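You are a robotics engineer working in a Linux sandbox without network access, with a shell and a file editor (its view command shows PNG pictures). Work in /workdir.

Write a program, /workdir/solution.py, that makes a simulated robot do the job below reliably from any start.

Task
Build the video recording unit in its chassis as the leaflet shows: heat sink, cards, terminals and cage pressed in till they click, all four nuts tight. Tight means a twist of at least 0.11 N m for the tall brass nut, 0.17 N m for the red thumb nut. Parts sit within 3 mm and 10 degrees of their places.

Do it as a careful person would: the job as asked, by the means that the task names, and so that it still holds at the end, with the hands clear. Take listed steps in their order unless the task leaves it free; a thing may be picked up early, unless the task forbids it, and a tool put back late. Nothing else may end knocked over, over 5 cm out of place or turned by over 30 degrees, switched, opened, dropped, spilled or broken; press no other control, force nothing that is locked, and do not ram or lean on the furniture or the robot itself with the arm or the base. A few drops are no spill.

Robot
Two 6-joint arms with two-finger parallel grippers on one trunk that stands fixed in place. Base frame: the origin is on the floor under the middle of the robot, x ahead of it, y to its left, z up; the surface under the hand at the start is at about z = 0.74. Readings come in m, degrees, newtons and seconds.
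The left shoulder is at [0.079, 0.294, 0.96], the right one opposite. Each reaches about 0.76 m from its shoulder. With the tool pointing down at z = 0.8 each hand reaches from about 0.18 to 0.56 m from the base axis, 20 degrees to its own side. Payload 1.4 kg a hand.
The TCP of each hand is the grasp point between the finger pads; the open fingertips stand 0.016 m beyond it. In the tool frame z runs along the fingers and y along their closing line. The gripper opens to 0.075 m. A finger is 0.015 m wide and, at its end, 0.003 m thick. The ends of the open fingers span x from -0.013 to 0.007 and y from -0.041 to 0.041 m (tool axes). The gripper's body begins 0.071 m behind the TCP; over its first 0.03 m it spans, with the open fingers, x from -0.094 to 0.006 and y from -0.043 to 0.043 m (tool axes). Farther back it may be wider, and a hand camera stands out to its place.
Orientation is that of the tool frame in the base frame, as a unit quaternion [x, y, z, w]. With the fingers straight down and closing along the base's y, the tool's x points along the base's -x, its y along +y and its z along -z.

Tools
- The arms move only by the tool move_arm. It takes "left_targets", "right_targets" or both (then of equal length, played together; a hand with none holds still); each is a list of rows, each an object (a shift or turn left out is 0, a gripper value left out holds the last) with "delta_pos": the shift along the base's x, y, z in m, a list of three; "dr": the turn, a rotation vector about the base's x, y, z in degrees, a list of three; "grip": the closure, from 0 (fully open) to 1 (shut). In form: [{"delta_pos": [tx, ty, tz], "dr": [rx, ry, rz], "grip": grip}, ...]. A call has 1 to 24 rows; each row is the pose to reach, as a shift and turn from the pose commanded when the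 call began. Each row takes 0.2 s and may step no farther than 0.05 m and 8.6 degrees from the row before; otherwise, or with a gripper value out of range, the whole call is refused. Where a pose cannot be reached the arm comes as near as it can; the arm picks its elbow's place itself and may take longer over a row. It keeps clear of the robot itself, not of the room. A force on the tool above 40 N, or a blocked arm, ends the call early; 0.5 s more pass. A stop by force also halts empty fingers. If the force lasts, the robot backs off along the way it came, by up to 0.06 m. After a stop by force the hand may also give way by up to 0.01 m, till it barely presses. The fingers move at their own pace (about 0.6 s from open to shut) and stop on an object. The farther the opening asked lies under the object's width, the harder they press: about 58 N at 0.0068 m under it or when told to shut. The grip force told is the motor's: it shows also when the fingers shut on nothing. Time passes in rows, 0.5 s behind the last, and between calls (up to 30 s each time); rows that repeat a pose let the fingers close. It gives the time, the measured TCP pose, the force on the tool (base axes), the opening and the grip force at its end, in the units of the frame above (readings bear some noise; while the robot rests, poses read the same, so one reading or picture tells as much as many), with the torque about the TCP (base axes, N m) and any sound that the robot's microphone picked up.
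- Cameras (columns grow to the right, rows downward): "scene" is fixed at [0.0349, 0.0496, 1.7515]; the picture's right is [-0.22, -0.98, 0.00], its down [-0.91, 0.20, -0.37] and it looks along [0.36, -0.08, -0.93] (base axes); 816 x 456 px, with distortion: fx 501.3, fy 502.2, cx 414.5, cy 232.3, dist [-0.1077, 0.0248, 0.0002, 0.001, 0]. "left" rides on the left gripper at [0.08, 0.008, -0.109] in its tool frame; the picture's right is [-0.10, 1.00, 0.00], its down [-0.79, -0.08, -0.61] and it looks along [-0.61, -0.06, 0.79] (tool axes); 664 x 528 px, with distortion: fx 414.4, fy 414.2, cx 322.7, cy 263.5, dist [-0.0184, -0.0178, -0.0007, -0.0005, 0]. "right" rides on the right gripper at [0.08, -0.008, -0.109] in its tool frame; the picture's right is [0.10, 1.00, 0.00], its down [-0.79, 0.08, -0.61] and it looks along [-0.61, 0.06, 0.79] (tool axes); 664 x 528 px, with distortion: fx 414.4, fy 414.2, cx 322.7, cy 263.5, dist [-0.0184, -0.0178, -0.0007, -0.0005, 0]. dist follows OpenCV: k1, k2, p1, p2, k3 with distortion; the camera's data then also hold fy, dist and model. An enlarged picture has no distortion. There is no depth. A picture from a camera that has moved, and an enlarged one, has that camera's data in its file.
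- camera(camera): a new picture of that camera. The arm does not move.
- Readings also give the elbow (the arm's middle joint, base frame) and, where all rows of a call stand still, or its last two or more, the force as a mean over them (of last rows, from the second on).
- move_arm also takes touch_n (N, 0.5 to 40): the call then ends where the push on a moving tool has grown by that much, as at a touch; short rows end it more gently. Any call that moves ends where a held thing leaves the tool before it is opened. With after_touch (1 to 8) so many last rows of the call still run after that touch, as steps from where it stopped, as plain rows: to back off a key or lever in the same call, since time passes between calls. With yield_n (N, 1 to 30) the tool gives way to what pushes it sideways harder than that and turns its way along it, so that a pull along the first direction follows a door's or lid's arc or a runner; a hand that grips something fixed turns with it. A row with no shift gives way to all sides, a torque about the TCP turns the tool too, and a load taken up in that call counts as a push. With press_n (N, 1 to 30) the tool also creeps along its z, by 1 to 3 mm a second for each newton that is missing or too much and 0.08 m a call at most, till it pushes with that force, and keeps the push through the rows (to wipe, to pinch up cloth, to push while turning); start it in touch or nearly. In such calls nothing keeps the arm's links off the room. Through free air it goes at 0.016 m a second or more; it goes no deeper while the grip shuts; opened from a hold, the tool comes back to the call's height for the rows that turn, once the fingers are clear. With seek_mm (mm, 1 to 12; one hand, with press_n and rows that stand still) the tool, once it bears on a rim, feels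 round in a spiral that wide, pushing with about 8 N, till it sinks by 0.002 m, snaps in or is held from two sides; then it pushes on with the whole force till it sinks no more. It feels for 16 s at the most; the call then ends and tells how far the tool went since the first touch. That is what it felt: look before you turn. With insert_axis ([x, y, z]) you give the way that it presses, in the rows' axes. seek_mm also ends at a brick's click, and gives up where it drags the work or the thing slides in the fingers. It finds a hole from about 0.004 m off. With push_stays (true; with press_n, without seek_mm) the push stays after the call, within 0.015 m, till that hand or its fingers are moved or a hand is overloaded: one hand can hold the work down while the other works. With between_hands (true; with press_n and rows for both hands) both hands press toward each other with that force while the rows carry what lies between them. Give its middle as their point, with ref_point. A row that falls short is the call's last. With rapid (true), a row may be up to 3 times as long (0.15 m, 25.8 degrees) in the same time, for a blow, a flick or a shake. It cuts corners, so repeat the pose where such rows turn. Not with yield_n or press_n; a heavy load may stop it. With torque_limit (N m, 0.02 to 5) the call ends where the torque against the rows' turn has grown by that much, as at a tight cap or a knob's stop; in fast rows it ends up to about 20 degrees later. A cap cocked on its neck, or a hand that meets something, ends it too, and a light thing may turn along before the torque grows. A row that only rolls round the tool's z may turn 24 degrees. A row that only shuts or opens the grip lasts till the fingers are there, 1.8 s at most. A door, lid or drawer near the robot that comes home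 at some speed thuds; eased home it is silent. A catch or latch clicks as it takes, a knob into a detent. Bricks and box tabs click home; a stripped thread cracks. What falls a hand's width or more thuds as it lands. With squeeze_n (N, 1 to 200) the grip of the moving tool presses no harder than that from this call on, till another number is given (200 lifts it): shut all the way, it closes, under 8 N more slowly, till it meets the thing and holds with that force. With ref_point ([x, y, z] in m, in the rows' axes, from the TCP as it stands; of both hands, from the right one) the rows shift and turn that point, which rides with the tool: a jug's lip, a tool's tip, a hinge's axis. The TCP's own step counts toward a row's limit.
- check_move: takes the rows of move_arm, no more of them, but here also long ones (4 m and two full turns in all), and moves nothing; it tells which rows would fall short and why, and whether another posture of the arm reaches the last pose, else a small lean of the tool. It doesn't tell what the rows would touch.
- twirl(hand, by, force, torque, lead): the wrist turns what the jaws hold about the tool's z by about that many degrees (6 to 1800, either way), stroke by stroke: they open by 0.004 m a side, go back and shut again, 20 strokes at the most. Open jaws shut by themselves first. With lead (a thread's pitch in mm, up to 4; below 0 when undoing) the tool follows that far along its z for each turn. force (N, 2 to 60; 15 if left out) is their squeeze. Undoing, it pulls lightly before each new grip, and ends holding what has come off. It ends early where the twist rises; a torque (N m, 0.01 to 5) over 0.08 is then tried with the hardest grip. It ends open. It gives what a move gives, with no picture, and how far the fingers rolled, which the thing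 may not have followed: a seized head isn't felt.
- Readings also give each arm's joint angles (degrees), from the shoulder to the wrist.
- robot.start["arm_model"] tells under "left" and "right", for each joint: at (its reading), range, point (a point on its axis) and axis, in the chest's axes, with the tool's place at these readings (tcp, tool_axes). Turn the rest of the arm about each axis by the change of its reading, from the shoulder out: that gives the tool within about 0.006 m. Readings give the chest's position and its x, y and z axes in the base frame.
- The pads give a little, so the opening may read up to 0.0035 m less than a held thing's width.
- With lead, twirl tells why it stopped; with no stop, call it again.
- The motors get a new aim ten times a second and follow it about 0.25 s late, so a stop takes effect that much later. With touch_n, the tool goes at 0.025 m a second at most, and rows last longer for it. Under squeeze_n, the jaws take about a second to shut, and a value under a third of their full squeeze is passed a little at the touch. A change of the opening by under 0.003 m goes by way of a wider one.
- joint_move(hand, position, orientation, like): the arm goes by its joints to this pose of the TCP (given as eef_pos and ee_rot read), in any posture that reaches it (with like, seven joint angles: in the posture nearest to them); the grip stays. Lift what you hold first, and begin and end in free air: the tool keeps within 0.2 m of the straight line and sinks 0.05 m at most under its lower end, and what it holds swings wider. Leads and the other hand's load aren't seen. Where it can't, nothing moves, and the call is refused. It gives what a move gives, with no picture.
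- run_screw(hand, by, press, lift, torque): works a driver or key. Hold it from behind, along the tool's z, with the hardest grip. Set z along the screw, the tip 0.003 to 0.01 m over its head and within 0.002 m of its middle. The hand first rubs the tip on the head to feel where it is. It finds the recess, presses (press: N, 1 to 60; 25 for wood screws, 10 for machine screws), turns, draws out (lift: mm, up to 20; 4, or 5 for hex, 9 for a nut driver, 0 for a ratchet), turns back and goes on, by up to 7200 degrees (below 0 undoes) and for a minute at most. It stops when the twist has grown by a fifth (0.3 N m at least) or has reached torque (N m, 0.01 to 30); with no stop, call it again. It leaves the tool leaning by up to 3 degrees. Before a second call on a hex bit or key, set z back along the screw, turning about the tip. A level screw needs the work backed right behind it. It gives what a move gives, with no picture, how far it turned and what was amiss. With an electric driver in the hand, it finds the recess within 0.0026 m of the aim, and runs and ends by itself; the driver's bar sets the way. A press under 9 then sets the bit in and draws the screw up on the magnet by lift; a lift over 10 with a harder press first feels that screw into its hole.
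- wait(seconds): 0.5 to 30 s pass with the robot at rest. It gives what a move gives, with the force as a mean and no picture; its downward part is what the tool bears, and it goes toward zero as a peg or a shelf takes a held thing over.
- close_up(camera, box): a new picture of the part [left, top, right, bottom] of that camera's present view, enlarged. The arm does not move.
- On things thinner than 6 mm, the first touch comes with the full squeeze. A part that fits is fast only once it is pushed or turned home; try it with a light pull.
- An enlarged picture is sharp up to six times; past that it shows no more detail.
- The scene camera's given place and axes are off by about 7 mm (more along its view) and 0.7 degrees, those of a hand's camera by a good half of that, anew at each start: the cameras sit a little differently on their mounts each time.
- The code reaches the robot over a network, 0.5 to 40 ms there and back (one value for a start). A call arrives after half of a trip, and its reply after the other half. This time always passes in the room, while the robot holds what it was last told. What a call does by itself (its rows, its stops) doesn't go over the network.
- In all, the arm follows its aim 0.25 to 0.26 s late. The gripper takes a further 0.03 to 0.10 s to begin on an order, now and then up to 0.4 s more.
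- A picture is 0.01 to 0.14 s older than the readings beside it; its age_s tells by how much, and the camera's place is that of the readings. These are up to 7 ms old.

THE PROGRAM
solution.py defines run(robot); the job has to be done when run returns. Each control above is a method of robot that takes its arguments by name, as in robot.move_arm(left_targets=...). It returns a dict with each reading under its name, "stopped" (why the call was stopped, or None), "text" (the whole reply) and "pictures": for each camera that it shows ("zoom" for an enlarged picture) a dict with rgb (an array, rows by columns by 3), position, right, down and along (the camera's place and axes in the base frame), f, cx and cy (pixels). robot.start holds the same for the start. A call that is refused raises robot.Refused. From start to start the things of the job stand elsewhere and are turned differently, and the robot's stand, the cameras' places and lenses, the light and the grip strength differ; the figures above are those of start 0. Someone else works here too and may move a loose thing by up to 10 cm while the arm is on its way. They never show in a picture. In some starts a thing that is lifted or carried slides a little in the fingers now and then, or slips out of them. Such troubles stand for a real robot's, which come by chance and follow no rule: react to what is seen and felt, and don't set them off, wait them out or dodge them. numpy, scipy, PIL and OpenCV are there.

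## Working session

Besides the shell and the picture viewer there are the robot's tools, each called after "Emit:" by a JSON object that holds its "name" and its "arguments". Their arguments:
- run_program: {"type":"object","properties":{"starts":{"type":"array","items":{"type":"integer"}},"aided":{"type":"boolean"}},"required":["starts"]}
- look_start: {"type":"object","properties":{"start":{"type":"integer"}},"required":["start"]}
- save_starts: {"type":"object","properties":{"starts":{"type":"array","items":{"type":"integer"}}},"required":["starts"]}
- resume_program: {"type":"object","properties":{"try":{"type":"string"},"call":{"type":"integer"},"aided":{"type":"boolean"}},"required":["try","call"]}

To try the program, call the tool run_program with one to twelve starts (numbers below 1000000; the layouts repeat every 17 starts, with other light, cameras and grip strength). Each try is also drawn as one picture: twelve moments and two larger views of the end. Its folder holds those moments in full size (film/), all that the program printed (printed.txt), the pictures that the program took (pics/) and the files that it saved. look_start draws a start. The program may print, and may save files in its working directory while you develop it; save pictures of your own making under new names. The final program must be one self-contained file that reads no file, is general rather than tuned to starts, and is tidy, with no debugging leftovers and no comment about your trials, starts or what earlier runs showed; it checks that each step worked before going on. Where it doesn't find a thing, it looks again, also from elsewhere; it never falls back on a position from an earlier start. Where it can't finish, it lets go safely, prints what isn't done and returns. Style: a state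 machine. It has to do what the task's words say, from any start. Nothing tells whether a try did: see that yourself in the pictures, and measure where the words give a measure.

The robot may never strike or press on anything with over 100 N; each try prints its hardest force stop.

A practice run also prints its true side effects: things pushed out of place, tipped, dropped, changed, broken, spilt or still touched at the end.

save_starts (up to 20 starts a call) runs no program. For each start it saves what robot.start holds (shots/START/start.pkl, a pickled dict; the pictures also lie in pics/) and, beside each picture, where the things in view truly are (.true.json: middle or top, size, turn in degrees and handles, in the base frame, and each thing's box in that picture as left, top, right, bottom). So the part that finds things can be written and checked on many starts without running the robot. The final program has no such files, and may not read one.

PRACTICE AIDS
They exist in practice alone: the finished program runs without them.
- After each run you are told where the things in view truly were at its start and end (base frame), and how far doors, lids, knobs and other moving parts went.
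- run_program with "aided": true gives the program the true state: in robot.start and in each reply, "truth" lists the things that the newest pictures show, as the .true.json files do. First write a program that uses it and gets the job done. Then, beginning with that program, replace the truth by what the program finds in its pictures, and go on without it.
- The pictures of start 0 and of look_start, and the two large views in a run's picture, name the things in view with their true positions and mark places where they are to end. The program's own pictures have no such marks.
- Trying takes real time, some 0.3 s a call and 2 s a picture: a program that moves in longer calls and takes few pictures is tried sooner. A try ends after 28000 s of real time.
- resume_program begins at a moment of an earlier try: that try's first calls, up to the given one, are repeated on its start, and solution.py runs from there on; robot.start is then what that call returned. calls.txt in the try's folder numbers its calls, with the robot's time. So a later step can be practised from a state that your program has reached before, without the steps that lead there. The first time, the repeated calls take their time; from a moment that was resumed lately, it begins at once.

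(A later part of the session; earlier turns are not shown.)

```bash
cd /workdir; cat src/k_plan.py src/l_hands.py
```

```text
# ---------------------------------------------------------------------------------------------- choosing grasps

# Where each part may be gripped: closing axis, the box between the two faces, and what such a grip costs extra.
HANDLES = {
    "board": [(1, (-12, 6), (-30, -18), (2, 14.7), 0), (0, (-12, 6), (-30, -18), (2, 14.7), 0.5),
              (1, (-12, 12), (37.8, 46.2), (2, 8.6), 3), (0, (-42.2, -33.8), (-16, 16), (2, 8.7), 3)],
    "brass nut": [(1, (-0.5, 0.5), (-8, 8), (13.5, 21.5), 0)],
    "red nut": [(1, (-0.5, 0.5), (-12, 12), (5.5, 13.5), 0)],
    "coin cell": [(1, (-7.5, 7.5), (-1.6, 1.6), (2, 19), 0)],
    "heat sink": [(1, (-16, 16), (-16, 16), (0, 18.3), 0), (0, (-16, 16), (-16, 16), (0, 18.3), 0.7)],
    "power card": [(1, (-8, 8), (-5, 5), (10.8, 28.8), 0), (0, (-21, 21), (-1, 1), (0, 32), 0.5)],
    "memory card": [(1, (-1, 1), (-27, 27), (0, 28), 0.5), (0, (-2.2, 2.2), (-12, 12), (10, 25), 0)],
    "terminal": [(1, (-5, 5), (-12, 12), (6, 18), 0), (0, (-5, 5), (-12, 12), (6, 18), 0)],
    "fan": [(1, (-5, 5), (-20, 20), (0, 40), 0), (0, (-5, 5), (-20, 20), (0, 40), 0.5)],
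    "filter": [(1, (-1.5, 1.5), (-20, 20), (0, 56), 0.5), (0, (-1.5, 1.5), (-15, 15), (42, 56), 0)],
    "cage": [(1, (-22, 22), (-1.9, 1.9), (20, 40), 0), (1, (-20, 20), (-27, 27), (5, 22), 2)],
    "disk": [(1, (-25, 25), (-7.5, 7.5), (40, 70), 0)],
    "lid": [(0, (-13, 13), (-24, 24), (67, 83), 0)]}
# The axes that may point up when a part is laid down on the way, and the holders that keep it upright.
RESTS = {"board": [Z], "brass nut": [Z, X, -Z], "red nut": [Z, X, -Z], "coin cell": [Y], "heat sink": [Z, X, Y],
         "power card": [Y], "memory card": [X], "terminal": [Z, X, Y], "fan": [Z, X], "filter": [X], "cage": [Z],
         "disk": [], "lid": [Z]}
STANDS = {"power card": ["power card"], "memory card": ["memory card"], "coin cell": ["coin cell"], "filter": ["filter"],
          "disk": ["disk a", "disk b"]}
PICK_GAP, RELEASE_GAP, LEAST_ROOM, REGRASP = 3.0, 0.8, 0.2, 6.0


class Grips:
    """Tool poses in a part's frame, with their widths and costs. Those of a group have the same orientation."""

    def __init__(self, poses, width, cost, group):
        self.poses, self.width, self.cost, self.group = map(np.array, (poses, width, cost, group))
        self.first = np.flatnonzero(np.diff(self.group, prepend=-1))

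    def least(self, values):
        return np.minimum.reduceat(values, self.first)


@functools.lru_cache(2)
def grips_of(kind):
    """All ways to lay the finger pads on a handle; a wide patch of contact near the part's middle is cheap."""
    rows = []
    for axis, *ranges, extra in HANDLES[kind]:
        closing, (across, height) = np.eye(3)[axis], [np.linspace(*ranges[k], int(np.ptp(ranges[k])) + 1) for k in (1 - axis, 2)]
        face = np.mean(ranges[axis]) * closing + np.array([a * np.eye(3)[1 - axis] + h * Z for a in across for h in height])
        middle = face.mean(0)
        for sign, turn in itertools.product((1, -1), range(0, 360, 3)):
            z = spin(turn * closing) @ -Z
            if z[2] > -0.4 and kind in ("board", "cage", "disk", "lid") or turn and kind == "coin cell":
                continue
            R = np.array([np.cross(sign * closing, z), sign * closing, z]).T
            local = (face - middle) @ R
            near = local[:, 2].min()
            places = np.array([(x, 0, near + depth - 16) for depth in (6, 8, 10, 12.5, 15, 18, 22, 27) for x in (-6, -3, 0, 3, 6, 10, 14)])
            x, z = (local[:, k] - places[:, k, None] for k in (0, 2))
            on = (x < FINGER_FRONT - 1.5) & (z < 14.5) & (z > -12) & (x > FINGER[0][1] + 2 + 0.87 * (z - 16))
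            count = np.maximum(on.sum(1), 1)
            centre = on @ face / count[:, None]
            spread = np.sqrt(np.maximum(on @ (face ** 2).sum(1) / count - (centre ** 2).sum(1), 1e-6))
            off = np.abs(centre[:, 1 - axis] - middle[1 - axis])
            rim = np.abs((on * x).sum(1) / count + 2)
            cost = extra + (2.6 / spread) ** 2 + (off / 7) ** 2 + (rim / 9) ** 2
            group = rows[-1][3] + 1 if rows else 0
            rows += [(pose(middle + R @ p, R), np.ptp(ranges[axis]), c, group) for p, c in zip(places, cost) if c < extra + 4.5]
    return Grips(*zip(*rows))


def twins(kind, T):
    """All poses in which a part looks just as at T."""
    if kind not in ROUND:
        return np.array([T @ pose(R=S) for S in SYMMETRIES.get(kind, HALF_TURN[:1])])
    axis, middle = ROUND[kind], MODELS[kind].middle
    poses = np.array([T @ turned(HERE, a * axis, middle) for a in range(360)])
    if kind == "coin cell":
        return poses[::3]
    if abs(T[2, 2]) > 0.94:
        return poses[::10]
    level = np.abs(poses[:, 2, 1])
    return poses[np.argsort(np.where((level <= np.roll(level, 1)) & (level <= np.roll(level, -1)), level, 9))[:2]]


def posture_cost(arm, tools):
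    """Joints near their limits, a leaning hand and a camera that looks along the table all cost."""
    spare = arm.reach(tools)
    lean, sight = (np.degrees(np.arccos(np.clip(-tools[..., 2, :3] @ axis, -1, 1))) for axis in (Z, arm.mount[:3, 2]))
    cost = (np.maximum(12 - spare, 0) / 6) ** 2 + (lean / 60) ** 2 + (np.maximum(sight - 55, 0) / 22) ** 2
    return np.where((spare > LEEWAY) & (lean < 70), cost, np.inf)


def room_cost(room):
    return np.where(room > LEAST_ROOM, (np.maximum(3 - room, 0) / 1.4) ** 2, np.inf)


class Site:
    """What it costs an arm to hold a part at any of some poses with each grip. The costs start as lower bounds."""

    def __init__(self, arm, relief, grips, poses, gap_, wanted=True, extra=0.0):
        self.arm, self.relief, self.grips, self.poses, self.gap = arm, relief, grips, poses, gap_
        self.base = np.full((len(poses), len(grips.cost)), np.inf)
        for row, T, more in zip(self.base, poses, np.broadcast_to(extra, len(poses))):
            tools = T @ grips.poses[grips.first]
            slope = np.degrees(np.arcsin(np.abs(tools[:, 2, 1]).clip(0, 1)))
            rough = np.where((slope < 32) & (arm.reach(tools) > -6) & (tools[:, 2, 2] < -0.3), (slope / 16) ** 2, np.inf)
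            some = np.flatnonzero(np.isfinite(rough[grips.group]) & wanted)
            row[some] = posture_cost(arm, T @ grips.poses[some]) + rough[grips.group[some]] + more
        self.cost, self.sure = self.base.copy(), ~np.isfinite(self.base)
        self.measure(*np.nonzero(~self.sure), True)

    def measure(self, k, i, rough=False):
        for width in np.unique(self.grips.width[i]):
            some = (self.grips.width[i] == width) & ~self.sure[k, i]
            a, b = k[some], i[some]
            room = self.relief.room(self.poses[a] @ self.grips.poses[b], hand_shell(self.arm.side, width + 2 * self.gap, rough))
            self.cost[a, b] = self.base[a, b] + room_cost(room)
            self.sure[a, b] = not rough


class InHand:
    """Stands for the site where a part was taken: only the grip nearest to the one that holds it is open."""

    def __init__(self, arm, grips):
        self.grips, self.poses = grips, [HERE]
        self.cost = np.full((1, len(grips.cost)), np.inf)
        self.sure = np.ones(self.cost.shape, bool)
        if arm.load:
            tools = np.array([inv(T) for T in twins(arm.load.kind, arm.load.T)])[:, None, :3]
            apart = (((tools - grips.poses[:, :3]) * (30, 30, 30, 1)) ** 2).sum((2, 3))
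            self.cost[0, apart.min(0).argmin()] = 0

    def measure(self, k, i):
        pass


def cheapest(sites, extra=0.0, bound=np.inf):
    """The cheapest grip that serves at all the sites: its cost, its number and the part's pose at each site."""
    for batch in range(20, 400, 10):
        total = sites[0].grips.cost + extra + sum(site.cost.min(0) for site in sites)
        best = np.argsort(total)[:batch]
        best = best[total[best] < bound]
        choices = [site.cost[:, best].argmin(0) for site in sites]
        sure = np.all([site.sure[k, best] for site, k in zip(sites, choices)], 0)
        if not len(best):
            break
        n = sure.argmax()
        if sure[n] and total[best[n]] < total[best[0]] + 0.3:
            return total[best[n]], best[n], [site.poses[k[n]] for site, k in zip(sites, choices)]
        for site, k in zip(sites, choices):
            site.measure(k, best)
    return np.inf, None, None


def on_ground(model, R):
    """The pose with that orientation in which the part touches z = 0 with its middle over the origin."""
    return pose(-(R @ model.middle) * (1, 1, 0) - (model.corners @ R[2]).min() * Z, R)


class Rest:
    """One way of putting a part down, and the places (frames on the ground) where there is room for it."""

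    def __init__(self, kind, relief, rng, up=None, holder=None):
        model, R = MODELS[kind], np.eye(3) if holder else spin(swing(up, Z))
        self.holder, self.T = holder, on_ground(model, R)
        angles = np.array([(0, 0, 0)] + [a * axis for axis in (X, Y) for a in (-6, -3, 3, 6)], float)
        angles = angles[:1] if model.radius > 45 else angles * (0.7 if holder else 1)
        self.leans = np.array([on_ground(model, spin(a) @ R) for a in angles])
        self.leans[:, :2, 3] *= not holder
        self.lean_costs = (np.linalg.norm(angles, axis=1) / (3 if holder else 5)) ** 2
        if holder:
            self.places = np.array([pose((*HOLDERS[holder][0], 0), R) for R in HALF_TURN])
            if (relief.height(self.places[:1, :3, 3]) > 1).any():
                self.places = self.places[:0]
            return
        corners = apply(self.T, model.corners)
        foot = np.array([(x, y, 0) for x, y in itertools.product(
            *(np.linspace(a, b, int((b - a) / 9) + 2) for a, b in zip(corners.min(0)[:2], corners.max(0)[:2])))])
        count = 4000 if model.radius < 45 else 12000
        places = np.tile(HERE, (count, 1, 1))
        places[:, :3, :3] = Rotation.from_rotvec(np.outer(rng.integers(0, 24, count) * 15, Z), degrees=True).as_matrix()
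        places[:, :2, 3] = rng.uniform((TABLE_FRONT + 25, -335), (90, 390), (count, 2))
        places[:, 2, 3] = ground(places[:, :3, 3])
        for points in (foot[[0, -1, len(foot) // 2]], foot):
            points = points @ places[:, :3, :3].transpose(0, 2, 1) + places[:, None, :3, 3]
            edge = np.min([ground(points + 9 * d) for d in (X, -X, Y, -Y)], 0)
            flat = (relief.height(points, 5) < points[..., 2] + 0.5) & (edge == points[..., 2]) & (points[..., 0] > TABLE_FRONT + 15)
            places = places[flat.all(1)]
        self.places = places[:450]

    def ground_costs(self, grips):
        """For each grip: what the ground alone makes it cost to take the part up, and to put it down."""
        costs = []
        for T in self.leans:
            tools, cost = T @ grips.poses, np.full(len(grips.cost), np.inf)
            for width in np.unique(grips.width):
                some = (grips.width == width) & (np.abs(tools[:, 2, 1]) < 0.02) & (tools[:, 2, 2] < -0.3)
                shell = hand_shell("left", width, True)
                cost[some] = room_cost((tools[some, 2, :3] @ shell[:, :3].T - shell[:, 3]).min(1) + tools[some, 2, 3])
            costs.append(cost)
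        return costs[0], np.min(costs + self.lean_costs[:, None], 0)

    def place_costs(self, arm, relief, grips, useful):
        """Rough costs for each place and each useful group of grips."""
        costs = np.full((len(self.places), len(grips.first)), np.inf)
        tools = self.places[:, None] @ self.T @ grips.poses[grips.first[useful]]
        some = posture_cost(arm, tools)
        free = np.isfinite(some)
        tools = tools[free]
        tools[:, 2, 3] += 6
        some[free] += np.where(relief.room(tools, hand_shell(arm.side, 30, True)[::5]) > 0, 0, np.inf)
        costs[:, useful] = some
        return costs


class Move:
    """An arm takes a part with a grip and carries it from one pose to another: its seat, a holder or the ground."""

    def __init__(self, side, grips, number, start, end, onto):
        self.side, self.grip, self.width = side, grips.poses[number], grips.width[number]
        self.start, self.end, self.onto = start, end, onto


def rests_of(kind, before, relief, rng):
    """The ways to put a part down. The holder that it stood in before is none of them."""
    rests = [Rest(kind, relief, rng, up=up) for up in RESTS[kind]]
    rests += [Rest(kind, before, rng, holder=name) for name in STANDS.get(kind, ())]
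    return [rest for rest in rests if len(rest.places)]


def plan(bench, arms, thing, seats, prices, rng):
    """The next move that brings a part toward one of its seats. prices: extra costs for each arm and for a regrasp."""
    grips, relief = grips_of(thing.kind), bench.relief(thing)
    goals = np.vstack([twins(thing.kind, seat) for seat in seats])
    pick = {side: Site(arm, bench.relief(), grips, twins(thing.kind, thing.T), PICK_GAP, extra=prices[side])
            if thing in bench.things else InHand(arm, grips) for side, arm in arms.items()}
    seat = {side: Site(arm, relief, grips, goals, RELEASE_GAP) for side, arm in arms.items()}
    least, move = np.inf, None
    for side in arms:
        cost, number, poses = cheapest([pick[side], seat[side]], prices["direct"], least)
        if cost < least:
            least, move = cost, Move(side, grips, number, *poses, "seat")
    debug(f"  direct {least:.1f}; pick", [round(cheapest([s])[0], 1) for s in pick.values()], "seat", [round(cheapest([s])[0], 1) for s in seat.values()])  #d
    step = prices["regrasp"]
    if least < step + 3:
        return least, move
    rests = rests_of(thing.kind, bench.relief(), relief, rng)
    grounds = [rest.ground_costs(grips) for rest in rests]
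    tables = [{side: rest.place_costs(arm, relief, grips, np.isfinite(grips.least(down))) for side, arm in arms.items()}
              for rest, (_, down) in zip(rests, grounds)]

    def over_places(table, costs):
        return np.min([(table[side] + grips.least(grips.cost + costs[side])).min(1) for side in arms], 0)

    onward = {side: np.full(len(grips.cost), np.inf) for side in arms}
    for again in range(3):
        ahead = [over_places(table, {side: up + np.minimum(seat[side].cost.min(0), onward[side]) for side in arms})
                 for table, (up, _) in zip(tables, grounds)]
        for side in arms if again < 2 and rests else ():
            onward[side] = step + 1 + np.min([down + (table[side] + value[:, None]).min(0)[grips.group]
                                              for table, value, (_, down) in zip(tables, ahead, grounds)], 0)
    offers = sorted((total, n, j) for n, (table, value, (_, down)) in enumerate(zip(tables, ahead, grounds))
                    for j, total in enumerate(step + value + over_places(table, {s: down + pick[s].cost.min(0) for s in arms})))
    good = 0
    for total, n, j in offers[:70]:
        if total > least - 0.5 or good >= 12:
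            break
        rest, (up, down) = rests[n], grounds[n]
        place, first, then = rest.places[j], (np.inf, None), np.inf
        for side, arm in arms.items():
            site = Site(arm, relief, grips, place @ rest.leans, PICK_GAP, np.isfinite(down + pick[side].cost.min(0)), rest.lean_costs)
            cost, number, poses = cheapest([pick[side], site], bound=min(first[0], least - step))
            if cost < first[0]:
                first = cost, Move(side, grips, number, *poses, rest.holder or "ground")
        for side, arm in arms.items() if first[1] else ():
            site = Site(arm, relief, grips, (place @ rest.T)[None], PICK_GAP, np.isfinite(up), 0.5 * (side != first[1].side))
            then = min(then, cheapest([site, seat[side]], bound=then)[0])
            then = min(then, cheapest([site], onward[side], then)[0])
        good += np.isfinite(then)
        if first[0] + step + then < least:
            least, move = first[0] + step + then, first[1]
            move.rest = place @ rest.T
    return least, move

# ------------------------------------------------------------------------------------------- taking and putting

SQUEEZE = 30.0


def like(kind, T, other):
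    """The pose nearest to another one in which a part looks just as at T."""
    if kind not in ROUND:
        return min(twins(kind, T), key=lambda twin: gap(twin, other)[1])
    middle, axis, now = MODELS[kind].middle, T[:3, :3] @ ROUND[kind], other[:3, :3] @ ROUND[kind]
    R = spin(swing(now, axis if axis @ now > 0 or kind != "coin cell" else -axis)) @ other[:3, :3]
    return pose(apply(T, middle) - R @ middle, R)


def within_reach(arm, T, point=(0, 0, 0)):
    """The tool pose, leant about a point of the tool as little as the arm needs to take it."""
    waist = np.radians(arm.readings(T)[0])
    poses = np.array([turned(T, sign * a * at(np.sin(waist), -np.cos(waist), 0), apply(T, point))
                      for a in np.arange(0, 25, 0.5) for sign in (1, -1)])
    spare = np.minimum(arm.reach(poses), LEEWAY / 2)
    return poses[spare.argmax()]


def above(arm, relief, T, least, shell, room):
    """The lowest tool pose, at least so high above T, at which a shell has that much room."""
    for height in np.arange(least, 160, 4):
        lifted = within_reach(arm, shifted(T, height * Z))
        if relief.room(lifted[None], shell)[0] > room:
            break
    return lifted


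def widest_gap(arm, relief, T, width, most):
    """How far each finger can stand off a part without coming near other things."""
    gaps = np.arange(1.0, min(most, (WIDEST - width) / 2) + 0.1, 0.5)
    rooms = np.array([relief.room(T[None], hand_shell(arm.side, width + 2 * g))[0] for g in gaps])
    return gaps[np.argmax(np.minimum(gaps, rooms + 0.5) + 0.01 * gaps)]


def rise(arm, height):
    arm.settle(within_reach(arm, shifted(arm.T, height * Z)), 5, 2)


def look_at(bench, arm, thing):
    """The fit of a part at about the place where it was last known to lie."""
    view, _ = bench.look(arm, around(thing.middle, 1.4 * thing.model.radius + 5))
    return bench.identify(arm, view, thing.kind, thing.middle, thing)


def take(bench, arm, thing, move):
    """From above the part: goes down round it, shuts the fingers and lifts it."""
    tool, model = move.start @ move.grip, thing.model
    arm.opening = move.width + 2 * widest_gap(arm, bench.relief(thing), tool, move.width, 6)
    tips = apply(tool, [(x, 0, FINGER[0][0]) for x in (FINGER[0][1], FINGER_FRONT)])[:, 2].min()
    arm.settle(within_reach(arm, shifted(tool, (apply(move.start, model.corners)[:, 2].max() + 6 - tips) * Z)))
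    arm.glide([tool], 5.0)
    debug(f"  down: miss {arm.miss(tool).round(1)}")  #d
    for _ in range(2):
        if arm.miss(tool)[2] > -3.5 and np.abs(arm.miss(tool)).max() > 1.3:
            arm.glide([tool])
    debug(f"  at grip: miss {arm.miss(tool).round(1)} {gap(tool, arm.T)[1]:.1f} force {arm.force}")  #d
    if np.abs(arm.miss(tool)).max() > 3:
        raise Trouble(f"the fingers did not get round the {thing.kind}")
    x, _, z, _, turn, _ = difference(inv(tool) @ arm.T, HERE)
    arm.close(SQUEEZE)
    debug(f"  closed: width {arm.width:.1f} of {move.width:.1f} squeeze {arm.squeeze} miss {arm.miss(tool).round(1)}")  #d
    if not holds(arm, move.width):
        raise Trouble(f"the fingers did not close on the {thing.kind}")
    bench.things.remove(thing)
    arm.load = Thing(thing.kind, inv(move.grip @ pose((x, 0, z), spin(turn * Y))), trust((1.2, 0.3, 1.2), (1.5, 2.5, 1.5)))
    rise(arm, 22)


def holds(arm, width):
    return max(width - 4, 0.25 * width) < arm.width < width + 2.5


def look_at_load(bench, arm):
    """Learns from one pair of pictures where the arm is and how the part sits in its fingers."""
    load = arm.load
    view, _ = bench.look(arm, around(apply(arm.T, load.middle), 1.3 * load.model.radius + 14))
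    view.T, covers = arm.mount, [(hand_cover(round(arm.width * 2) / 2), HERE)]
    found = fit(load.model, [view], load.T, load.info, (1.2, 0.8, 0.5, 0.3, 0.22), covers, np.zeros(3))
    snap(f"held {found.score:.2f} n{found.count}", view, [(load.model, found.T), (bench.unit(), inv(arm.T))], covers + [(load.model, found.T)])  #d
    debug(f"  held {found.score:.2f} n{found.count} moved {difference(found.T @ inv(load.T), HERE).round(1)}")  #d
    load.T = found.T
    return found


def hold_at(arm, goal, height=0.0):
    """The tool pose that holds the load so far above a pose."""
    return shifted(like(arm.load.kind, goal, arm.T @ arm.load.T), height * Z) @ inv(arm.load.T)


def load_offset(arm, goal):
    """The shift and turn by which the load is off a pose."""
    held = arm.T @ arm.load.T
    return difference(held, like(arm.load.kind, goal, held))


def push(arm, T, force, slant=0.0):
    """Presses the load down with a force, slanted by a share of the hand's lean, while the tool keeps to T."""
    foot = arm.load.T[:3, 3]
    done = arm.steer([arm.posture(T, force * unit(slant * T[:3, 2] - (1 - slant) * Z), foot)], 0, 0)
    debug(f"   push {force:.0f}: off {(-arm.miss(T, foot)).round(1)} turn {difference(arm.T, T)[3:].round(1)} F {arm.force} w {arm.width:.1f} {arm.heard}")  #d
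    return done


def wiggle(arm, T, force, sideways):
    """Rubs the load round a pose under a light push, so that it finds its way in."""
    foot = arm.load.T[:3, 3]
    pulls = [spin(a * Z) @ X * sideways * min(a / 180, (900 - a) / 120, 1) for a in range(60, 901, 60)]
    arm.steer([arm.posture(T, pull - force * Z, foot) for pull in pulls], 0)
    debug(f"   wiggle: off {(-arm.miss(T, foot)).round(1)} turn {difference(arm.T, T)[3:].round(1)}")  #d


def withdraw(bench, arm):
    """Rises clear with empty fingers and opens them."""
    arm.load = None
    arm.settle(above(arm, bench.relief(), arm.T, 20, hand_shell(arm.side, WIDEST), 3), 5, 2)
    arm.open(WIDEST)


def let_go(bench, arm, width):
    """Opens the fingers as far as there is room and rises clear. Gives the part as it should now lie."""
    thing = Thing(arm.load.kind, arm.T @ arm.load.T, trust(2, 4))
    arm.steer([arm.q], 0)
    arm.open(width + 2 * widest_gap(arm, bench.relief(), arm.T, width, 5))
    bench.things.append(thing)
    withdraw(bench, arm)
    return thing
```

```bash
cd /workdir; cat src/m_nuts.py src/p_job.py; cat tmp/h8.py; cat dev/runner.py dev/res.py dev/log.sh build.py
```

```text
# ----------------------------------------------------------------------------------------------- turning the nuts

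STROKE_STEP, LONGEST_STROKE, NUT_GAP = 3.75, 105.0, 3.0


class Stroke:
    """The tool poses of a clockwise turn about a nut's axis, and the arm that makes it."""

    def __init__(self, arm, tools, width, nut):
        self.arm, self.tools, self.width, self.nut = arm, tools, width, nut
        self.degrees = STROKE_STEP * (len(tools) - 1)

    def postures(self, order, force=(0, 0, 0)):
        tools = self.tools[::order]
        steps = sorted({0, 1, *range(1, len(tools), 2), len(tools) - 1})
        return [self.arm.posture(tools[k], force, apply(inv(tools[k]), self.nut)) for k in steps]

    def regrip(self, squeeze):
        """Opens the fingers, turns back round the nut and shuts them."""
        arm = self.arm
        aims = [arm.aim] + arm.rows(self.postures(-1)[1:])
        if not arm.send(aims + aims[-1:] * 2, [self.width + 2 * NUT_GAP] * (len(aims) + 1) + [0], squeeze_n=squeeze):
            raise Trouble("the arm was stopped at the nut")

    def turn(self):
        """Turns the nut. Gives the twist (N m) that it then bears."""
        arm = self.arm
        if not arm.steer(self.postures(1, -1.5 * Z)[1:], 1, 1):
            raise Trouble("the arm was stopped at the nut")
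        return arm.moment[2] + np.cross(arm.T[:3, 3] - self.nut, arm.force)[2] / 1000


def longest_run(free):
    """The indices of the longest unbroken run of true values round a circle."""
    ends = np.flatnonzero(np.diff(np.r_[0, free, free, 0])).reshape(-1, 2)
    return np.arange(*max(ends, key=np.ptp, default=(0, 0)))[:len(free)] % len(free)


def best_stroke(arms, relief, kind, place, prices):
    """The longest and safest turn that one of the arms can make at a nut."""
    grips, most = grips_of(kind), int(LONGEST_STROKE / STROKE_STEP) + 1
    nuts = np.array([pose(place, spin(-a * Z)) for a in np.arange(0, 360, STROKE_STEP)])
    useful = (grips.poses[:, 2, 2] < -0.5) & (grips.poses[:, 1, 1] > 0) & (grips.group % 2 == 0)
    useful &= grips.cost < grips.least(grips.cost)[grips.group] + 0.35
    best, stroke = 0, None
    for (side, arm), number in itertools.product(arms.items(), np.flatnonzero(useful)):
        tools, width = nuts @ grips.poses[number], grips.width[number]
        spare = arm.reach(tools) - LEEWAY
        for rough in (True, False):
            if (spare > 0).sum() * STROKE_STEP + 30 < best:
                spare[:] = 0
            room = relief.room(tools[spare > 0], hand_shell(side, width + 2 * NUT_GAP, rough))
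            spare[spare > 0] = np.minimum(spare[spare > 0], 3 * (room - 0.7))
        for least, bonus in ((0, 0), (2, 12), (5, 24), (10, 30)):
            run = longest_run(spare > least)
            run = run[max(len(run) - most, 0) // 2:][:most]
            worth = STROKE_STEP * (len(run) - 1) + bonus - 10 * (grips.cost[number] + prices[side])
            if len(run) > 3 and worth > best:
                best, stroke = worth, Stroke(arm, tools[run], width, np.array(place))
    return stroke

# ------------------------------------------------------------------------------------------------ state machine

class Seat:
    """Where a part belongs, the height at which it enters there, and how it is made fast."""

    def __init__(self, kind, place, mouth, fastening=None, on_board=False):
        self.kind, self.place, self.mouth, self.fastening, self.on_board = kind, np.array(place, float), mouth, fastening, on_board


TOP = BOARD_Z + PCB
LEAFLET = [Seat("board", BOARD_AT, STUD_TOP), *(Seat("brass nut", (*stud, TOP), STUD_TOP, "thread") for stud in STUDS),
           Seat("coin cell", (-6, -5, TOP), 17.7, None, True), Seat("heat sink", (6, 39, 11.5), 13.6, "click", True),
           Seat("power card", (20, 77, TOP), 17.6, "click", True), Seat("memory card", (-28, 27, TOP), 17.7, "click", True),
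           *(Seat("terminal", (46, y, TOP), 16.4, "click", True) for y in (57, 25)),
           Seat("fan", (-48, 40, FLOOR_Z), 19.5), Seat("filter", (-58, 40, FLOOR_Z), 19.2),
           Seat("cage", (0, -60, FLOOR_Z), 15, "click"), *(Seat("disk", (0, y, 7.3), 27) for y in (-44, -76)),
           Seat("lid", (0, 0, 17), 28), *(Seat("red nut", (*post, 84), POST_TOP, "thread") for post in POSTS)]


class State(enum.Enum):
    FIND_KIT = "find_kit"
    SURVEY = "survey"
    SEARCH = "search"
    NEXT_STEP = "next_step"
    PLAN = "plan"
    APPROACH = "approach"
    GRIP = "grip"
    CARRY = "carry"
    LOWER = "lower"
    PRESS = "press"
    TIGHTEN = "tighten"
    RELEASE = "release"
    INSPECT = "inspect"
    RECOVER = "recover"
    GIVE_UP = "give_up"
    FINISH = "finish"
    DONE = "done"


class Job:
    """Each state is a method that does one step, checks it and returns the next state."""

    def __init__(self, robot):
        self.robot, self.state, self.rng = robot, State.FIND_KIT, np.random.default_rng(0)
        self.arms, self.arm, self.bench = {}, None, None
        self.todo, self.undone = list(LEAFLET), []
        self.thing, self.move, self.lost_at = None, None, None
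        self.looks = self.plans = self.tries = self.troubles = 0

    def step(self):
        try:
            self.state = getattr(self, self.state.value)()
        except Trouble as trouble:
            debug(f"TROUBLE in {self.state.value}: {trouble}")  #d
            self.troubles += 1
            self.state = State.RECOVER

    def park(self, arm):
        travel(arm, self.bench.fog(), PARK * (SIDES[arm.side], 1, 1, 1, 1, 1))

    def use(self, arm):
        """Lets this arm work: the other one gets out of its way, and the first time its errors are learnt."""
        if arm is not self.arm:
            other = next(other for other in self.arms.values() if other is not arm)
            travel(other, self.bench.relief() if other is self.arm else self.bench.fog(), PARK * (SIDES[other.side], 1, 1, 1, 1, 1))
            self.arm = arm
        if arm.mount is arm.told_mount:
            measure_mount(arm)
        for _ in range(8):
            sightings = [sighting[0] for sighting in arm.calibration.sightings]
            if len(sightings) >= 3 and arm.whites:
                return
            travel(arm, self.bench.fog(), chassis_vantage(arm, self.bench.fog(), sightings, self.rng))
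            view, score = self.bench.look(arm)
            debug(f"{arm.side} sighting {score:.2f}")  #d
            if score and len(sightings) >= 2 and arm.whites:
                self.bench.examine(arm, view)
        raise Trouble(f"the {arm.side} camera does not find the kit")

    def find_kit(self):
        kit = find_kit(View(self.robot.start["pictures"]["scene"])).T
        self.arms = {side: Arm(self.robot, side, kit) for side in SIDES}
        self.bench = Bench(kit)
        self.use(self.arms["left"])
        return State.SURVEY

    def explore(self, interest):
        """Looks from where most of the interesting cells show. Gives how much that was worth."""
        offers = [(*self.bench.best_vantage(arm, interest, self.rng), arm) for arm in self.arms.values()]
        T, gain, arm = max(offers, key=lambda offer: offer[1] * (2.5 if offer[2] is self.arm else 1))
        debug(f"search {arm.side} gains {[round(o[1]) for o in offers]} missing {[k for k in SIGNS if self.bench.missing(k)]}")  #d
        fresh = len(arm.calibration.sightings) < 3
        self.looks += 1
        self.use(arm)
        if not fresh and T is not None:
            travel(arm, self.bench.fog(), T)
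            self.bench.examine(arm, self.bench.look(arm)[0])
        return max(offer[1] for offer in offers)

    def survey(self):
        if any(map(self.bench.missing, SIGNS)) and self.looks < 12 and self.explore(np.ones(len(CELLS_SEARCHED))) > 25:
            return State.SURVEY
        return State.NEXT_STEP

    @property
    def seat(self):
        return self.todo[0]

    def next_step(self):
        if not self.todo:
            return State.FINISH
        debug(f"== {self.seat.kind} {self.seat.place}")  #d
        self.looks = self.plans = self.tries = self.troubles = 0
        self.lost_at = None
        return State.SEARCH

    def search(self):
        loose = self.bench.loose(self.seat.kind)
        if loose:
            self.thing = loose[0]
            return State.PLAN
        if self.looks > 18:
            return State.GIVE_UP
        interest = np.ones(len(CELLS_SEARCHED))
        if self.lost_at is not None:
            interest = 0.05 + 3 * np.exp(-0.5 * (np.linalg.norm(CELLS_SEARCHED - self.lost_at, axis=1) / 70) ** 2)
        self.explore(interest)
        return State.SEARCH

    def lose(self, place):
        """The part is no longer where it was: it is sought round that place."""
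        self.bench.forget(self.thing)
        self.lost_at, self.looks = place * (1, 1, 0), 0
        return State.SEARCH

    def plan(self):
        self.plans += 1
        held = self.arm.load is not None
        prices = {side: 0.7 * (arm is not self.arm) for side, arm in self.arms.items()}
        prices.update(regrasp=REGRASP, direct=np.inf if held and self.tries > 2 else 0)
        cost, move = plan(self.bench, self.arms, self.thing, [pose(self.seat.place)], prices, self.rng)
        if move is None or self.plans > 14:
            debug("no plan")  #d
            return State.GIVE_UP
        self.move, self.tries = move, 0
        debug(f"plan {cost:.1f} {self.move.side} w{self.move.width:.0f} lean {angle((self.move.start @ self.move.grip)[:3, 2], -Z):.0f}>{angle((self.move.end @ self.move.grip)[:3, 2], -Z):.0f} onto {self.move.onto} {self.thing.middle.round()} > {self.move.end[:3, 3].round()}")  #d
        return State.CARRY if held else State.APPROACH

    def approach(self):
        arm, relief, thing, move = self.arms[self.move.side], self.bench.relief(), self.thing, self.move
        self.use(arm)
        arm.opening = WIDEST
        travel(arm, relief, above(arm, relief, move.start @ move.grip, 24, hand_shell(arm.side, WIDEST), 5))
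        found = look_at(self.bench, arm, thing)
        debug(f"  seen {found.score:.2f} c{found.colour:.2f} s{found.shown:.2f} moved {np.round(gap(like(thing.kind, found.T, move.start), move.start, thing.model.middle), 1)}")  #d
        if found.score < 0.55 or found.colour < 0:
            return self.lose(thing.middle)
        thing.T, planned = found.T, move.start
        move.start = like(thing.kind, found.T, planned)
        shift, turn = gap(planned, move.start, thing.model.middle)
        return State.GRIP if shift < 3 and turn < 5 else State.PLAN

    def grip(self):
        take(self.bench, self.arm, self.thing, self.move)
        return State.CARRY

    def entry(self):
        """How far above its end the part begins to enter its place."""
        onto = self.move.onto
        return 0 if onto == "ground" else (self.seat.mouth - self.seat.place[2] if onto == "seat" else HOLDERS[onto][2])

    def carry(self):
        arm, relief = self.arm, self.bench.relief()
        tool = self.move.end @ self.move.grip
        travel(arm, relief, above(arm, relief, tool, self.entry() + 10, arm.shell(), 4 + 0.06 * self.thing.model.radius))
        return State.LOWER

    def lower(self):
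        arm, goal = self.arm, self.move.end
        self.tries += 1
        for again in range(3):
            if not holds(arm, self.move.width):
                raise Trouble(f"the {self.thing.kind} has slipped out")
            look_at_load(self.bench, arm)
            foot = arm.load.T[:3, 3]
            start = within_reach(arm, hold_at(arm, goal, self.entry() + 8), foot)
            if again == 2 or (np.divide(gap(start, arm.T, foot), (7, 2.5)) < 1).all():
                break
            arm.settle(start, 3, 2, foot)
        fastening = self.seat.fastening if self.move.onto == "seat" else None
        tool, arm.heard = hold_at(arm, goal, self.entry() - 3 if fastening == "thread" else 0), ""
        arm.glide([within_reach(arm, hold_at(arm, goal, self.entry() + 3), foot), tool], 2.5, foot)
        debug(f"  lowered {(-arm.miss(tool, foot)).round(1)}")  #d
        if self.move.onto == "ground":
            return State.RELEASE
        push(arm, tool, 3)
        for again in range(2):
            look_at_load(self.bench, arm)
            off = load_offset(arm, goal)
            debug(f"  seen at {off.round(1)}")  #d
            if off[2] < 1.8 or fastening and (off[2] < self.entry() - 1.2 or np.hypot(*off[:2]) < 0.8):
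                return {"click": State.PRESS, "thread": State.TIGHTEN, None: State.RELEASE}[fastening]
            if not again:
                wiggle(arm, hold_at(arm, goal, off[2]), 3, 2.5)
        raise Trouble(f"the {self.thing.kind} does not go in")

    def press(self):
        arm = self.arm
        tool = hold_at(arm, self.move.end)
        for force in range(6, 34, 3):
            if "snap" in arm.heard or not push(arm, tool, force, np.clip((force - 12) / 20, 0, 0.7)):
                break
        if "snap" not in arm.heard:
            debug("NO SNAP")  #d
        return State.RELEASE

    def tighten(self):
        return State.RELEASE

    def release(self):
        self.thing = let_go(self.bench, self.arm, self.move.width)
        if self.move.onto == "seat":
            return State.INSPECT
        self.thing.T = self.move.rest
        return State.PLAN

    def inspect(self):
        arm, thing = self.arm, self.thing
        view, _ = self.bench.look(arm, around(thing.middle, 1.3 * thing.model.radius + 8))
        covers = arm.cover() + self.bench.covers(view.T[:3, 3], thing.middle, 1.5 * thing.model.radius, thing)
        found = fit(thing.model, [view], thing.T, trust(2, 3), (1.5, 1, 0.6, 0.4, 0.25), covers)
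        snap(f"seated {found.score:.2f}", view, [(thing.model, found.T), (self.bench.unit(), HERE)], covers + [(thing.model, found.T)])  #d
        debug(f"  seated {found.score:.2f} n{found.count} off {difference(found.T, like(thing.kind, self.move.end, found.T)).round(1)}")  #d
        thing.T, thing.seated = self.move.end, True
        self.todo.pop(0)
        return State.NEXT_STEP

    def recover(self):
        arm = self.arm
        if self.troubles > 12:
            return State.GIVE_UP
        if arm.load and holds(arm, self.move.width):
            rise(arm, 20)
            return State.CARRY if self.tries < 3 and self.troubles % 4 else State.PLAN
        dropped, place = arm.load is not None, arm.T[:3, 3]
        if not dropped and arm.opening == 0:
            arm.open(arm.width + 4)
        withdraw(self.bench, arm)
        return self.lose(place) if dropped else State.SEARCH

    def give_up(self):
        self.undone.append(self.todo.pop(0))
        debug(f"GIVE UP {self.undone[-1].kind}")  #d
        return State.FINISH if self.arm.load else State.NEXT_STEP

    def finish(self):
        return State.DONE


def run(robot):
    np.empty(30_000_000, np.uint8)
    job = Job(robot)
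    while job.state is not State.DONE:
        job.step()
import time
def truth(place):
    T=[t for t in getattr(SPY,'last_truth',[]) if ('nut' in t['name'])]
    K=job.bench.trunk
    t=min(T,key=lambda t:np.linalg.norm(apply(K,1000*np.array(t['centre']))-place),default=None)
    return t and (t['centre'],t['yaw'],t['foot_top_z'])
def tighten():
    arm=job.arm;b=job.bench;seat=job.seat.place;kind=job.seat.kind
    th=let_go(b,arm,job.move.width);t0=time.process_time()
    st=best_stroke(job.arms,b.relief(th),kind,seat+1.5*Z,dict(left=0,right=0));arm=st.arm;debug('stroke',arm.side,st.degrees,angle(st.tools[0][:3,2],-Z),time.process_time()-t0)
    job.use(arm);mid=st.tools[len(st.tools)//2];rel=b.relief()
    travel(arm,rel,above(arm,rel,mid,20,hand_shell(arm.side,WIDEST),4));b.look(arm,around(seat,40))
    arm.opening=st.width+6;arm.settle(shifted(mid,14*Z));arm.glide([mid,*st.tools[len(st.tools)//2::-1]])
    arm.close(10);tight=0;total=0
    for k in range(45):
        m=st.turn();off=difference(arm.T,st.tools[-1]);total+=st.degrees
        debug(k,total,'twist %.2f'%m,'off',off.round(1),'F',arm.force,'w %.1f sq %.1f'%(arm.width,arm.squeeze),arm.heard)
        if tight or m>0.13 or k%4==0: arm.picture();debug('   ',truth(seat))
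        tight+=bool(tight or m>0.13)
        if 'crack' in arm.heard or tight>11: break
        st.regrip((10,10,10,7,15,15,20,20,30,30,45,58)[tight])
    arm.open(st.width+6)
    return State.DONE
S.Job.tighten=lambda self:tighten()
"""Runs the src modules with debugging output, state pickles and resume."""
from dbg import *
import os,time,io,json,traceback
S=load()
CFG=json.load(open('/workdir/dev/cfg.json'))
class Spy:
    def __init__(s,r): s.r=r;s.start=r.start;s.Refused=r.Refused;s.n=0;s.pics=0;s.t=r.start.get('t',0);s.truth={};s.see(r.start)
    def see(s,x):
        s.t=x.get('t',s.t)
        if x.get('truth'): s.last_truth=x['truth']
    def __getattr__(s,k):
        def f(**kw):
            s.n+=1;x=getattr(s.r,k)(**kw);s.see(x);s.pics+=k in('camera','close_up')
            odd=[l for l in x['text'].split('\n') if l.strip() and not l.startswith(('left_','right_','chest','t:','left joints allow','right joints allow','stops so far','heard'))]
            if k not in('camera','close_up') and odd: debug('  !!',k,odd[0][:150])
            s.last=x
            return x
        return f
SPY=None;LOG=None;NS=[0]
def debug(*a):
    print('%4d %6.1f'%(SPY.n,SPY.t),*a,file=LOG,flush=True)
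def snap(name,view,items,covers=()):
    NS[0]+=1;os.makedirs('snaps',exist_ok=True)
    im=draw(S,view,items,covers);cv2.putText(im,'%d %s'%(SPY.n,name),(4,24),0,.8,(255,255,255),2)
    Image.fromarray(im).save('snaps/%04d_%03d.jpg'%(SPY.n,NS[0]%1000),quality=82)
    if CFG.get('keep'):
        v=dict(rgb=cv2.imencode('.jpg',view.rgb,[1,97])[1],f=view.f,centre=view.centre,T=view.T,name=name,items=[T for m,T in items],kinds=[next((k for k,x in S.MODELS.items() if x is m),None) for m,T in items])
        pickle.dump(v,open('snaps/%04d_%03d.pkl'%(SPY.n,NS[0]%1000),'wb'))
TRACE=[]
def trace(arm,aims): TRACE.append(dict(n=SPY.n,side=arm.side,aims=np.array([S.joints(arm.side,T) for T in aims]),q=arm.q,force=arm.force,moment=arm.moment,width=arm.width,told=SPY.last[arm.side+'_joint angles']))
S.debug=debug;S.snap=snap;S.trace=trace
class P(pickle.Pickler):
    def persistent_id(s,o): return 'robot' if o is SPY else None
def dump(job,path):
    c=None
    if job.bench: c,job.bench.cache=job.bench.cache,{}
    with open(path,'wb') as f: P(f).dump(job)
    if job.bench: job.bench.cache=c
def restore(path,robot=None):
    class U(pickle.Unpickler):
        def persistent_load(s,k): return robot
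    return U(open(path,'rb')).load()
def run(robot):
    global SPY,LOG
    SPY=Spy(robot);LOG=open('debug.txt','w');os.makedirs('states',exist_ok=True);S.SPY=SPY
    if SPY.t>0:
        job=restore(CFG['resume'],SPY);SPY.n=int(os.path.basename(CFG['resume']).split('_')[0])
    else: job=S.Job(SPY)
    if CFG.get('hook'): exec(open(CFG['hook']).read(),dict(S.__dict__,S=S,job=job,SPY=SPY,CFG=CFG))
    n=0
    try:
        while job.state is not S.State.DONE:
            dump(job,'states/%04d_%s.pkl'%(SPY.n,job.state.value))
            if CFG.get('until') and eval(CFG['until'],dict(S.__dict__,job=job,n=n,t=SPY.t)): break
            t0=time.process_time();st=job.state;job.step();n+=1
            if time.process_time()-t0>4: debug('  slow',st.value,'%.1f'%(time.process_time()-t0))
    except Exception:
        debug(traceback.format_exc());print(traceback.format_exc()[-500:])
    pickle.dump(TRACE,open('trace.pkl','wb'));dump(job,'end.pkl');debug('end',job.state.value,'pics',SPY.pics,'cpu %.0f'%time.process_time())
    print('calls',SPY.n,'t',SPY.t,'pics',SPY.pics)
import sys,json,glob,os
# res.py RUN CALL STATE [until] [hook]
r,n,st=sys.argv[1:4]
c=dict(keep=0,resume=f'/workdir/runs/{r}/states/{int(n):04d}_{st}.pkl');assert os.path.exists(c['resume'])
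if len(sys.argv)>4 and sys.argv[4]: c['until']=sys.argv[4]
if len(sys.argv)>5: c['hook']='/workdir/'+sys.argv[5]
json.dump(c,open('/workdir/dev/cfg.json','w'))
#!/bin/bash
# log.sh RUN [from] [to] [extra grep -v pattern]
grep -v -e lead -e register -e settle -e search -e sighting -e "  direct" -e slow -e "down: miss" -e "${4:-@@@}" /workdir/runs/$1/debug.txt | awk -v a=${2:-0} -v b=${3:-99999} '$1>=a && $1<=b' | sed -e 's/  */ /g' -e 's/\[ /[/g' -e 's/ \]/]/g' | cut -c1-${W:-230}
import glob,sys
if sys.argv[1:]==['dev']:
    open('solution.py','w').write("import sys; sys.path.insert(0,'/workdir/dev')\nfrom runner import run\n")
else:
    text=''.join(l for f in sorted(glob.glob('src/*.py')) for l in open(f).read().replace('\n# ------','\n\n# ------',1).splitlines(True) if not l.rstrip().endswith('#d'))
    while '\n\n\n\n' in text: text=text.replace('\n\n\n\n','\n\n\n')
    open('solution.py','w').write(text);print(len(text.splitlines()),'lines')
```

```bash
cd /workdir; cat runs/021_start6/debug.txt | cut -c1-200 | tail -50; cat dev/cfg.json; cat dev/off.py; cat dev/dbg.py
```

```text
 109  159.8    settle [-0.2 -0.4  0.7] 0.2
 110  160.7 stroke left 67.5 48.000000000000036 1.23298519
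 113  164.5   register 0.74 n709 shift 1.1 miss [ 0.3 -0.5  0.3 -0.1 -0.  -0. ] 
 114  167.9    settle [-0.2 -0.4  0.3] 0.2
 117  175.3 0 67.5 twist 0.04 off [ 0.2  0.6 -0.6  0.1  0.1  0.2] F [-3.4  0.1  1.8] w 15.4 sq 11.8 
 118  175.3     ([0.54, -0.017, 0.777], -157.0, [0.766, 0.788])
 120  182.4 1 135.0 twist 0.14 off [-0.4  0.2 -2.1  0.3  0.2  0.1] F [-9.9  2.3  3.1] w 15.2 sq 13.3 
 121  182.4     ([0.54, -0.017, 0.776], 134.0, [0.765, 0.787])
 123  190.1 2 202.5 twist 0.06 off [ 0.1  0.9 -1.9  0.6  0.1 -0. ] F [-2.7  0.9  2.1] w 15.3 sq 10.6 
 124  190.1     ([0.54, -0.017, 0.776], 68.0, [0.765, 0.787])
 126  196.8 3 270.0 twist 0.04 off [ 0.1  1.  -1.2  0.4  0.3  0.3] F [-2.3 -0.3  1.9] w 15.3 sq 10.6 
 127  196.8     ([0.54, -0.017, 0.776], 3.0, [0.765, 0.787])
 129  203.7 4 337.5 twist 0.11 off [ 0.2  1.1 -1.7  0.4  0.2 -0. ] F [-6.7  2.   2.2] w 15.4 sq 7.8 
 130  203.7     ([0.54, -0.017, 0.776], -62.0, [0.765, 0.787])
 132  211.2 5 405.0 twist 0.06 off [ 0.2  1.1 -1.4  0.4  0.2  0.1] F [-3.2 -0.6  1.3] w 15.4 sq 13.8 
 133  211.2     ([0.54, -0.017, 0.776], -129.0, [0.765, 0.787])
 135  217.9 6 472.5 twist 0.06 off [ 0.8  1.3 -2.1  0.5  0.   0.1] F [-2.4  0.8  1.2] w 15.1 sq 13.6 
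 136  217.9     ([0.54, -0.017, 0.776], 163.0, [0.765, 0.787])
 138  225.5 7 540.0 twist 0.04 off [ 0.1  1.3 -1.8  0.4  0.1  0.2] F [-2.7  0.2  1.3] w 14.8 sq 20.2 
 139  225.5     ([0.54, -0.017, 0.776], 96.0, [0.765, 0.787])
 141  232.3 8 607.5 twist 0.12 off [ 0.5  1.5 -1.7  0.3  0.2  0.1] F [-6.5  2.6  1.3] w 15.1 sq 17.4 
 142  232.3     ([0.54, -0.017, 0.776], 32.0, [0.765, 0.787])
 144  239.2 9 675.0 twist 0.04 off [ 0.5  1.8 -2.4  0.5  0.1  0.5] F [-2.8 -0.3  1.3] w 15.1 sq 31.1 
 145  239.2     ([0.54, -0.017, 0.775], -34.0, [0.764, 0.786])
 147  245.9 10 742.5 twist 0.06 off [-0.5 -0.1 -1.8  0.1  0.4  0.2] F [-8.5  2.5  2.1] w 15.0 sq 31.1 
 148  245.9     ([0.54, -0.017, 0.775], -102.0, [0.764, 0.786])
 150  253.6 11 810.0 twist 0.12 off [-0.2  1.4 -3.3  0.4  0.2  0.4] F [-8.2  1.9  1.7] w 14.8 sq 43.6 
 151  253.6     ([0.54, -0.017, 0.775], -170.0, [0.764, 0.786])
 153  260.4 12 877.5 twist -0.01 off [ 0.2  1.5 -2.   0.4  0.2  0.2] F [-1.   0.   0.6] w 14.8 sq 51.6 
 154  260.4     ([0.54, -0.017, 0.775], 123.0, [0.764, 0.786])
 155  261.3   slow tighten 4.9
 155  261.3 end done pics 15 cpu 5
{"keep": 0, "resume": "/workdir/runs/019_start6/states/0106_tighten.pkl", "hook": "/workdir/tmp/h8.py"}import sys,time,json,os; sys.path.insert(0,'/workdir/dev')
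import runner
from runner import *
globals().update({k:v for k,v in S.__dict__.items() if not k.startswith('_') and k!='run'})
S.debug=lambda *a:print(*a);S.snap=S.trace=lambda *a:None
from data import KIND,verdict
def truth(n):
    seen={}
    for c in ['scene','left','right']:
        for t in json.load(open(f'/workdir/shots/{n%17}/pics/000_{c}.true.json'))['things']: seen[(t['name'],tuple(t['centre']))]=t
    T=list(seen.values());K=np.array(next(t for t in T if t['name']=='dust filter')['centre'])*1000+(195,-17.85,0);K[2]=750
    return T,K
import numpy as np, cv2, pickle, glob, sys, types
from PIL import Image
np.empty(30_000_000,'u1')
np.set_printoptions(precision=2,suppress=True,linewidth=170)
def load(names=None):
    m=types.ModuleType('S'); sys.modules['S']=m
    for f in sorted(glob.glob('/workdir/src/*.py')):
        if names is None or f.split('/')[-1][0] in names: exec(compile(open(f).read(),f,'exec'),m.__dict__)
    return m
def draw(S,view,items,covers=(),gamma=0.7,scale=1):
    im=np.clip((view.rgb/255)**gamma*270,0,255).astype('u1')
    if scale!=1: im=cv2.resize(im,None,fx=scale,fy=scale,interpolation=cv2.INTER_CUBIC)
    cols=[(255,0,255),(0,255,255),(255,255,0),(255,0,0),(0,0,255),(255,128,0)]
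    for k,(m,T) in enumerate(items):
        p,t=S.seen_edges(m,T,view,[c for c in covers if c[0] is not m],5000)
        if not len(p): continue
        for u in (view.pixels(S.apply(T,p))+.5)*scale-.5:
            cv2.circle(im,(int(u[0]*16),int(u[1]*16)),10,cols[k%6],-1,cv2.LINE_AA,4)
    return im
def sheet(ims,path,cols=2,w=None):
    if w: ims=[cv2.resize(i,(w,int(i.shape[0]*w/i.shape[1])),interpolation=cv2.INTER_AREA) for i in ims]
    h=max(i.shape[0] for i in ims);w=max(i.shape[1] for i in ims)
    W=np.zeros((h*((len(ims)+cols-1)//cols),w*cols,3),'u1')
    for j,i in enumerate(ims): W[(j//cols)*h:(j//cols)*h+i.shape[0],(j%cols)*w:(j%cols)*w+i.shape[1]]=i
    Image.fromarray(W).save(path)
```

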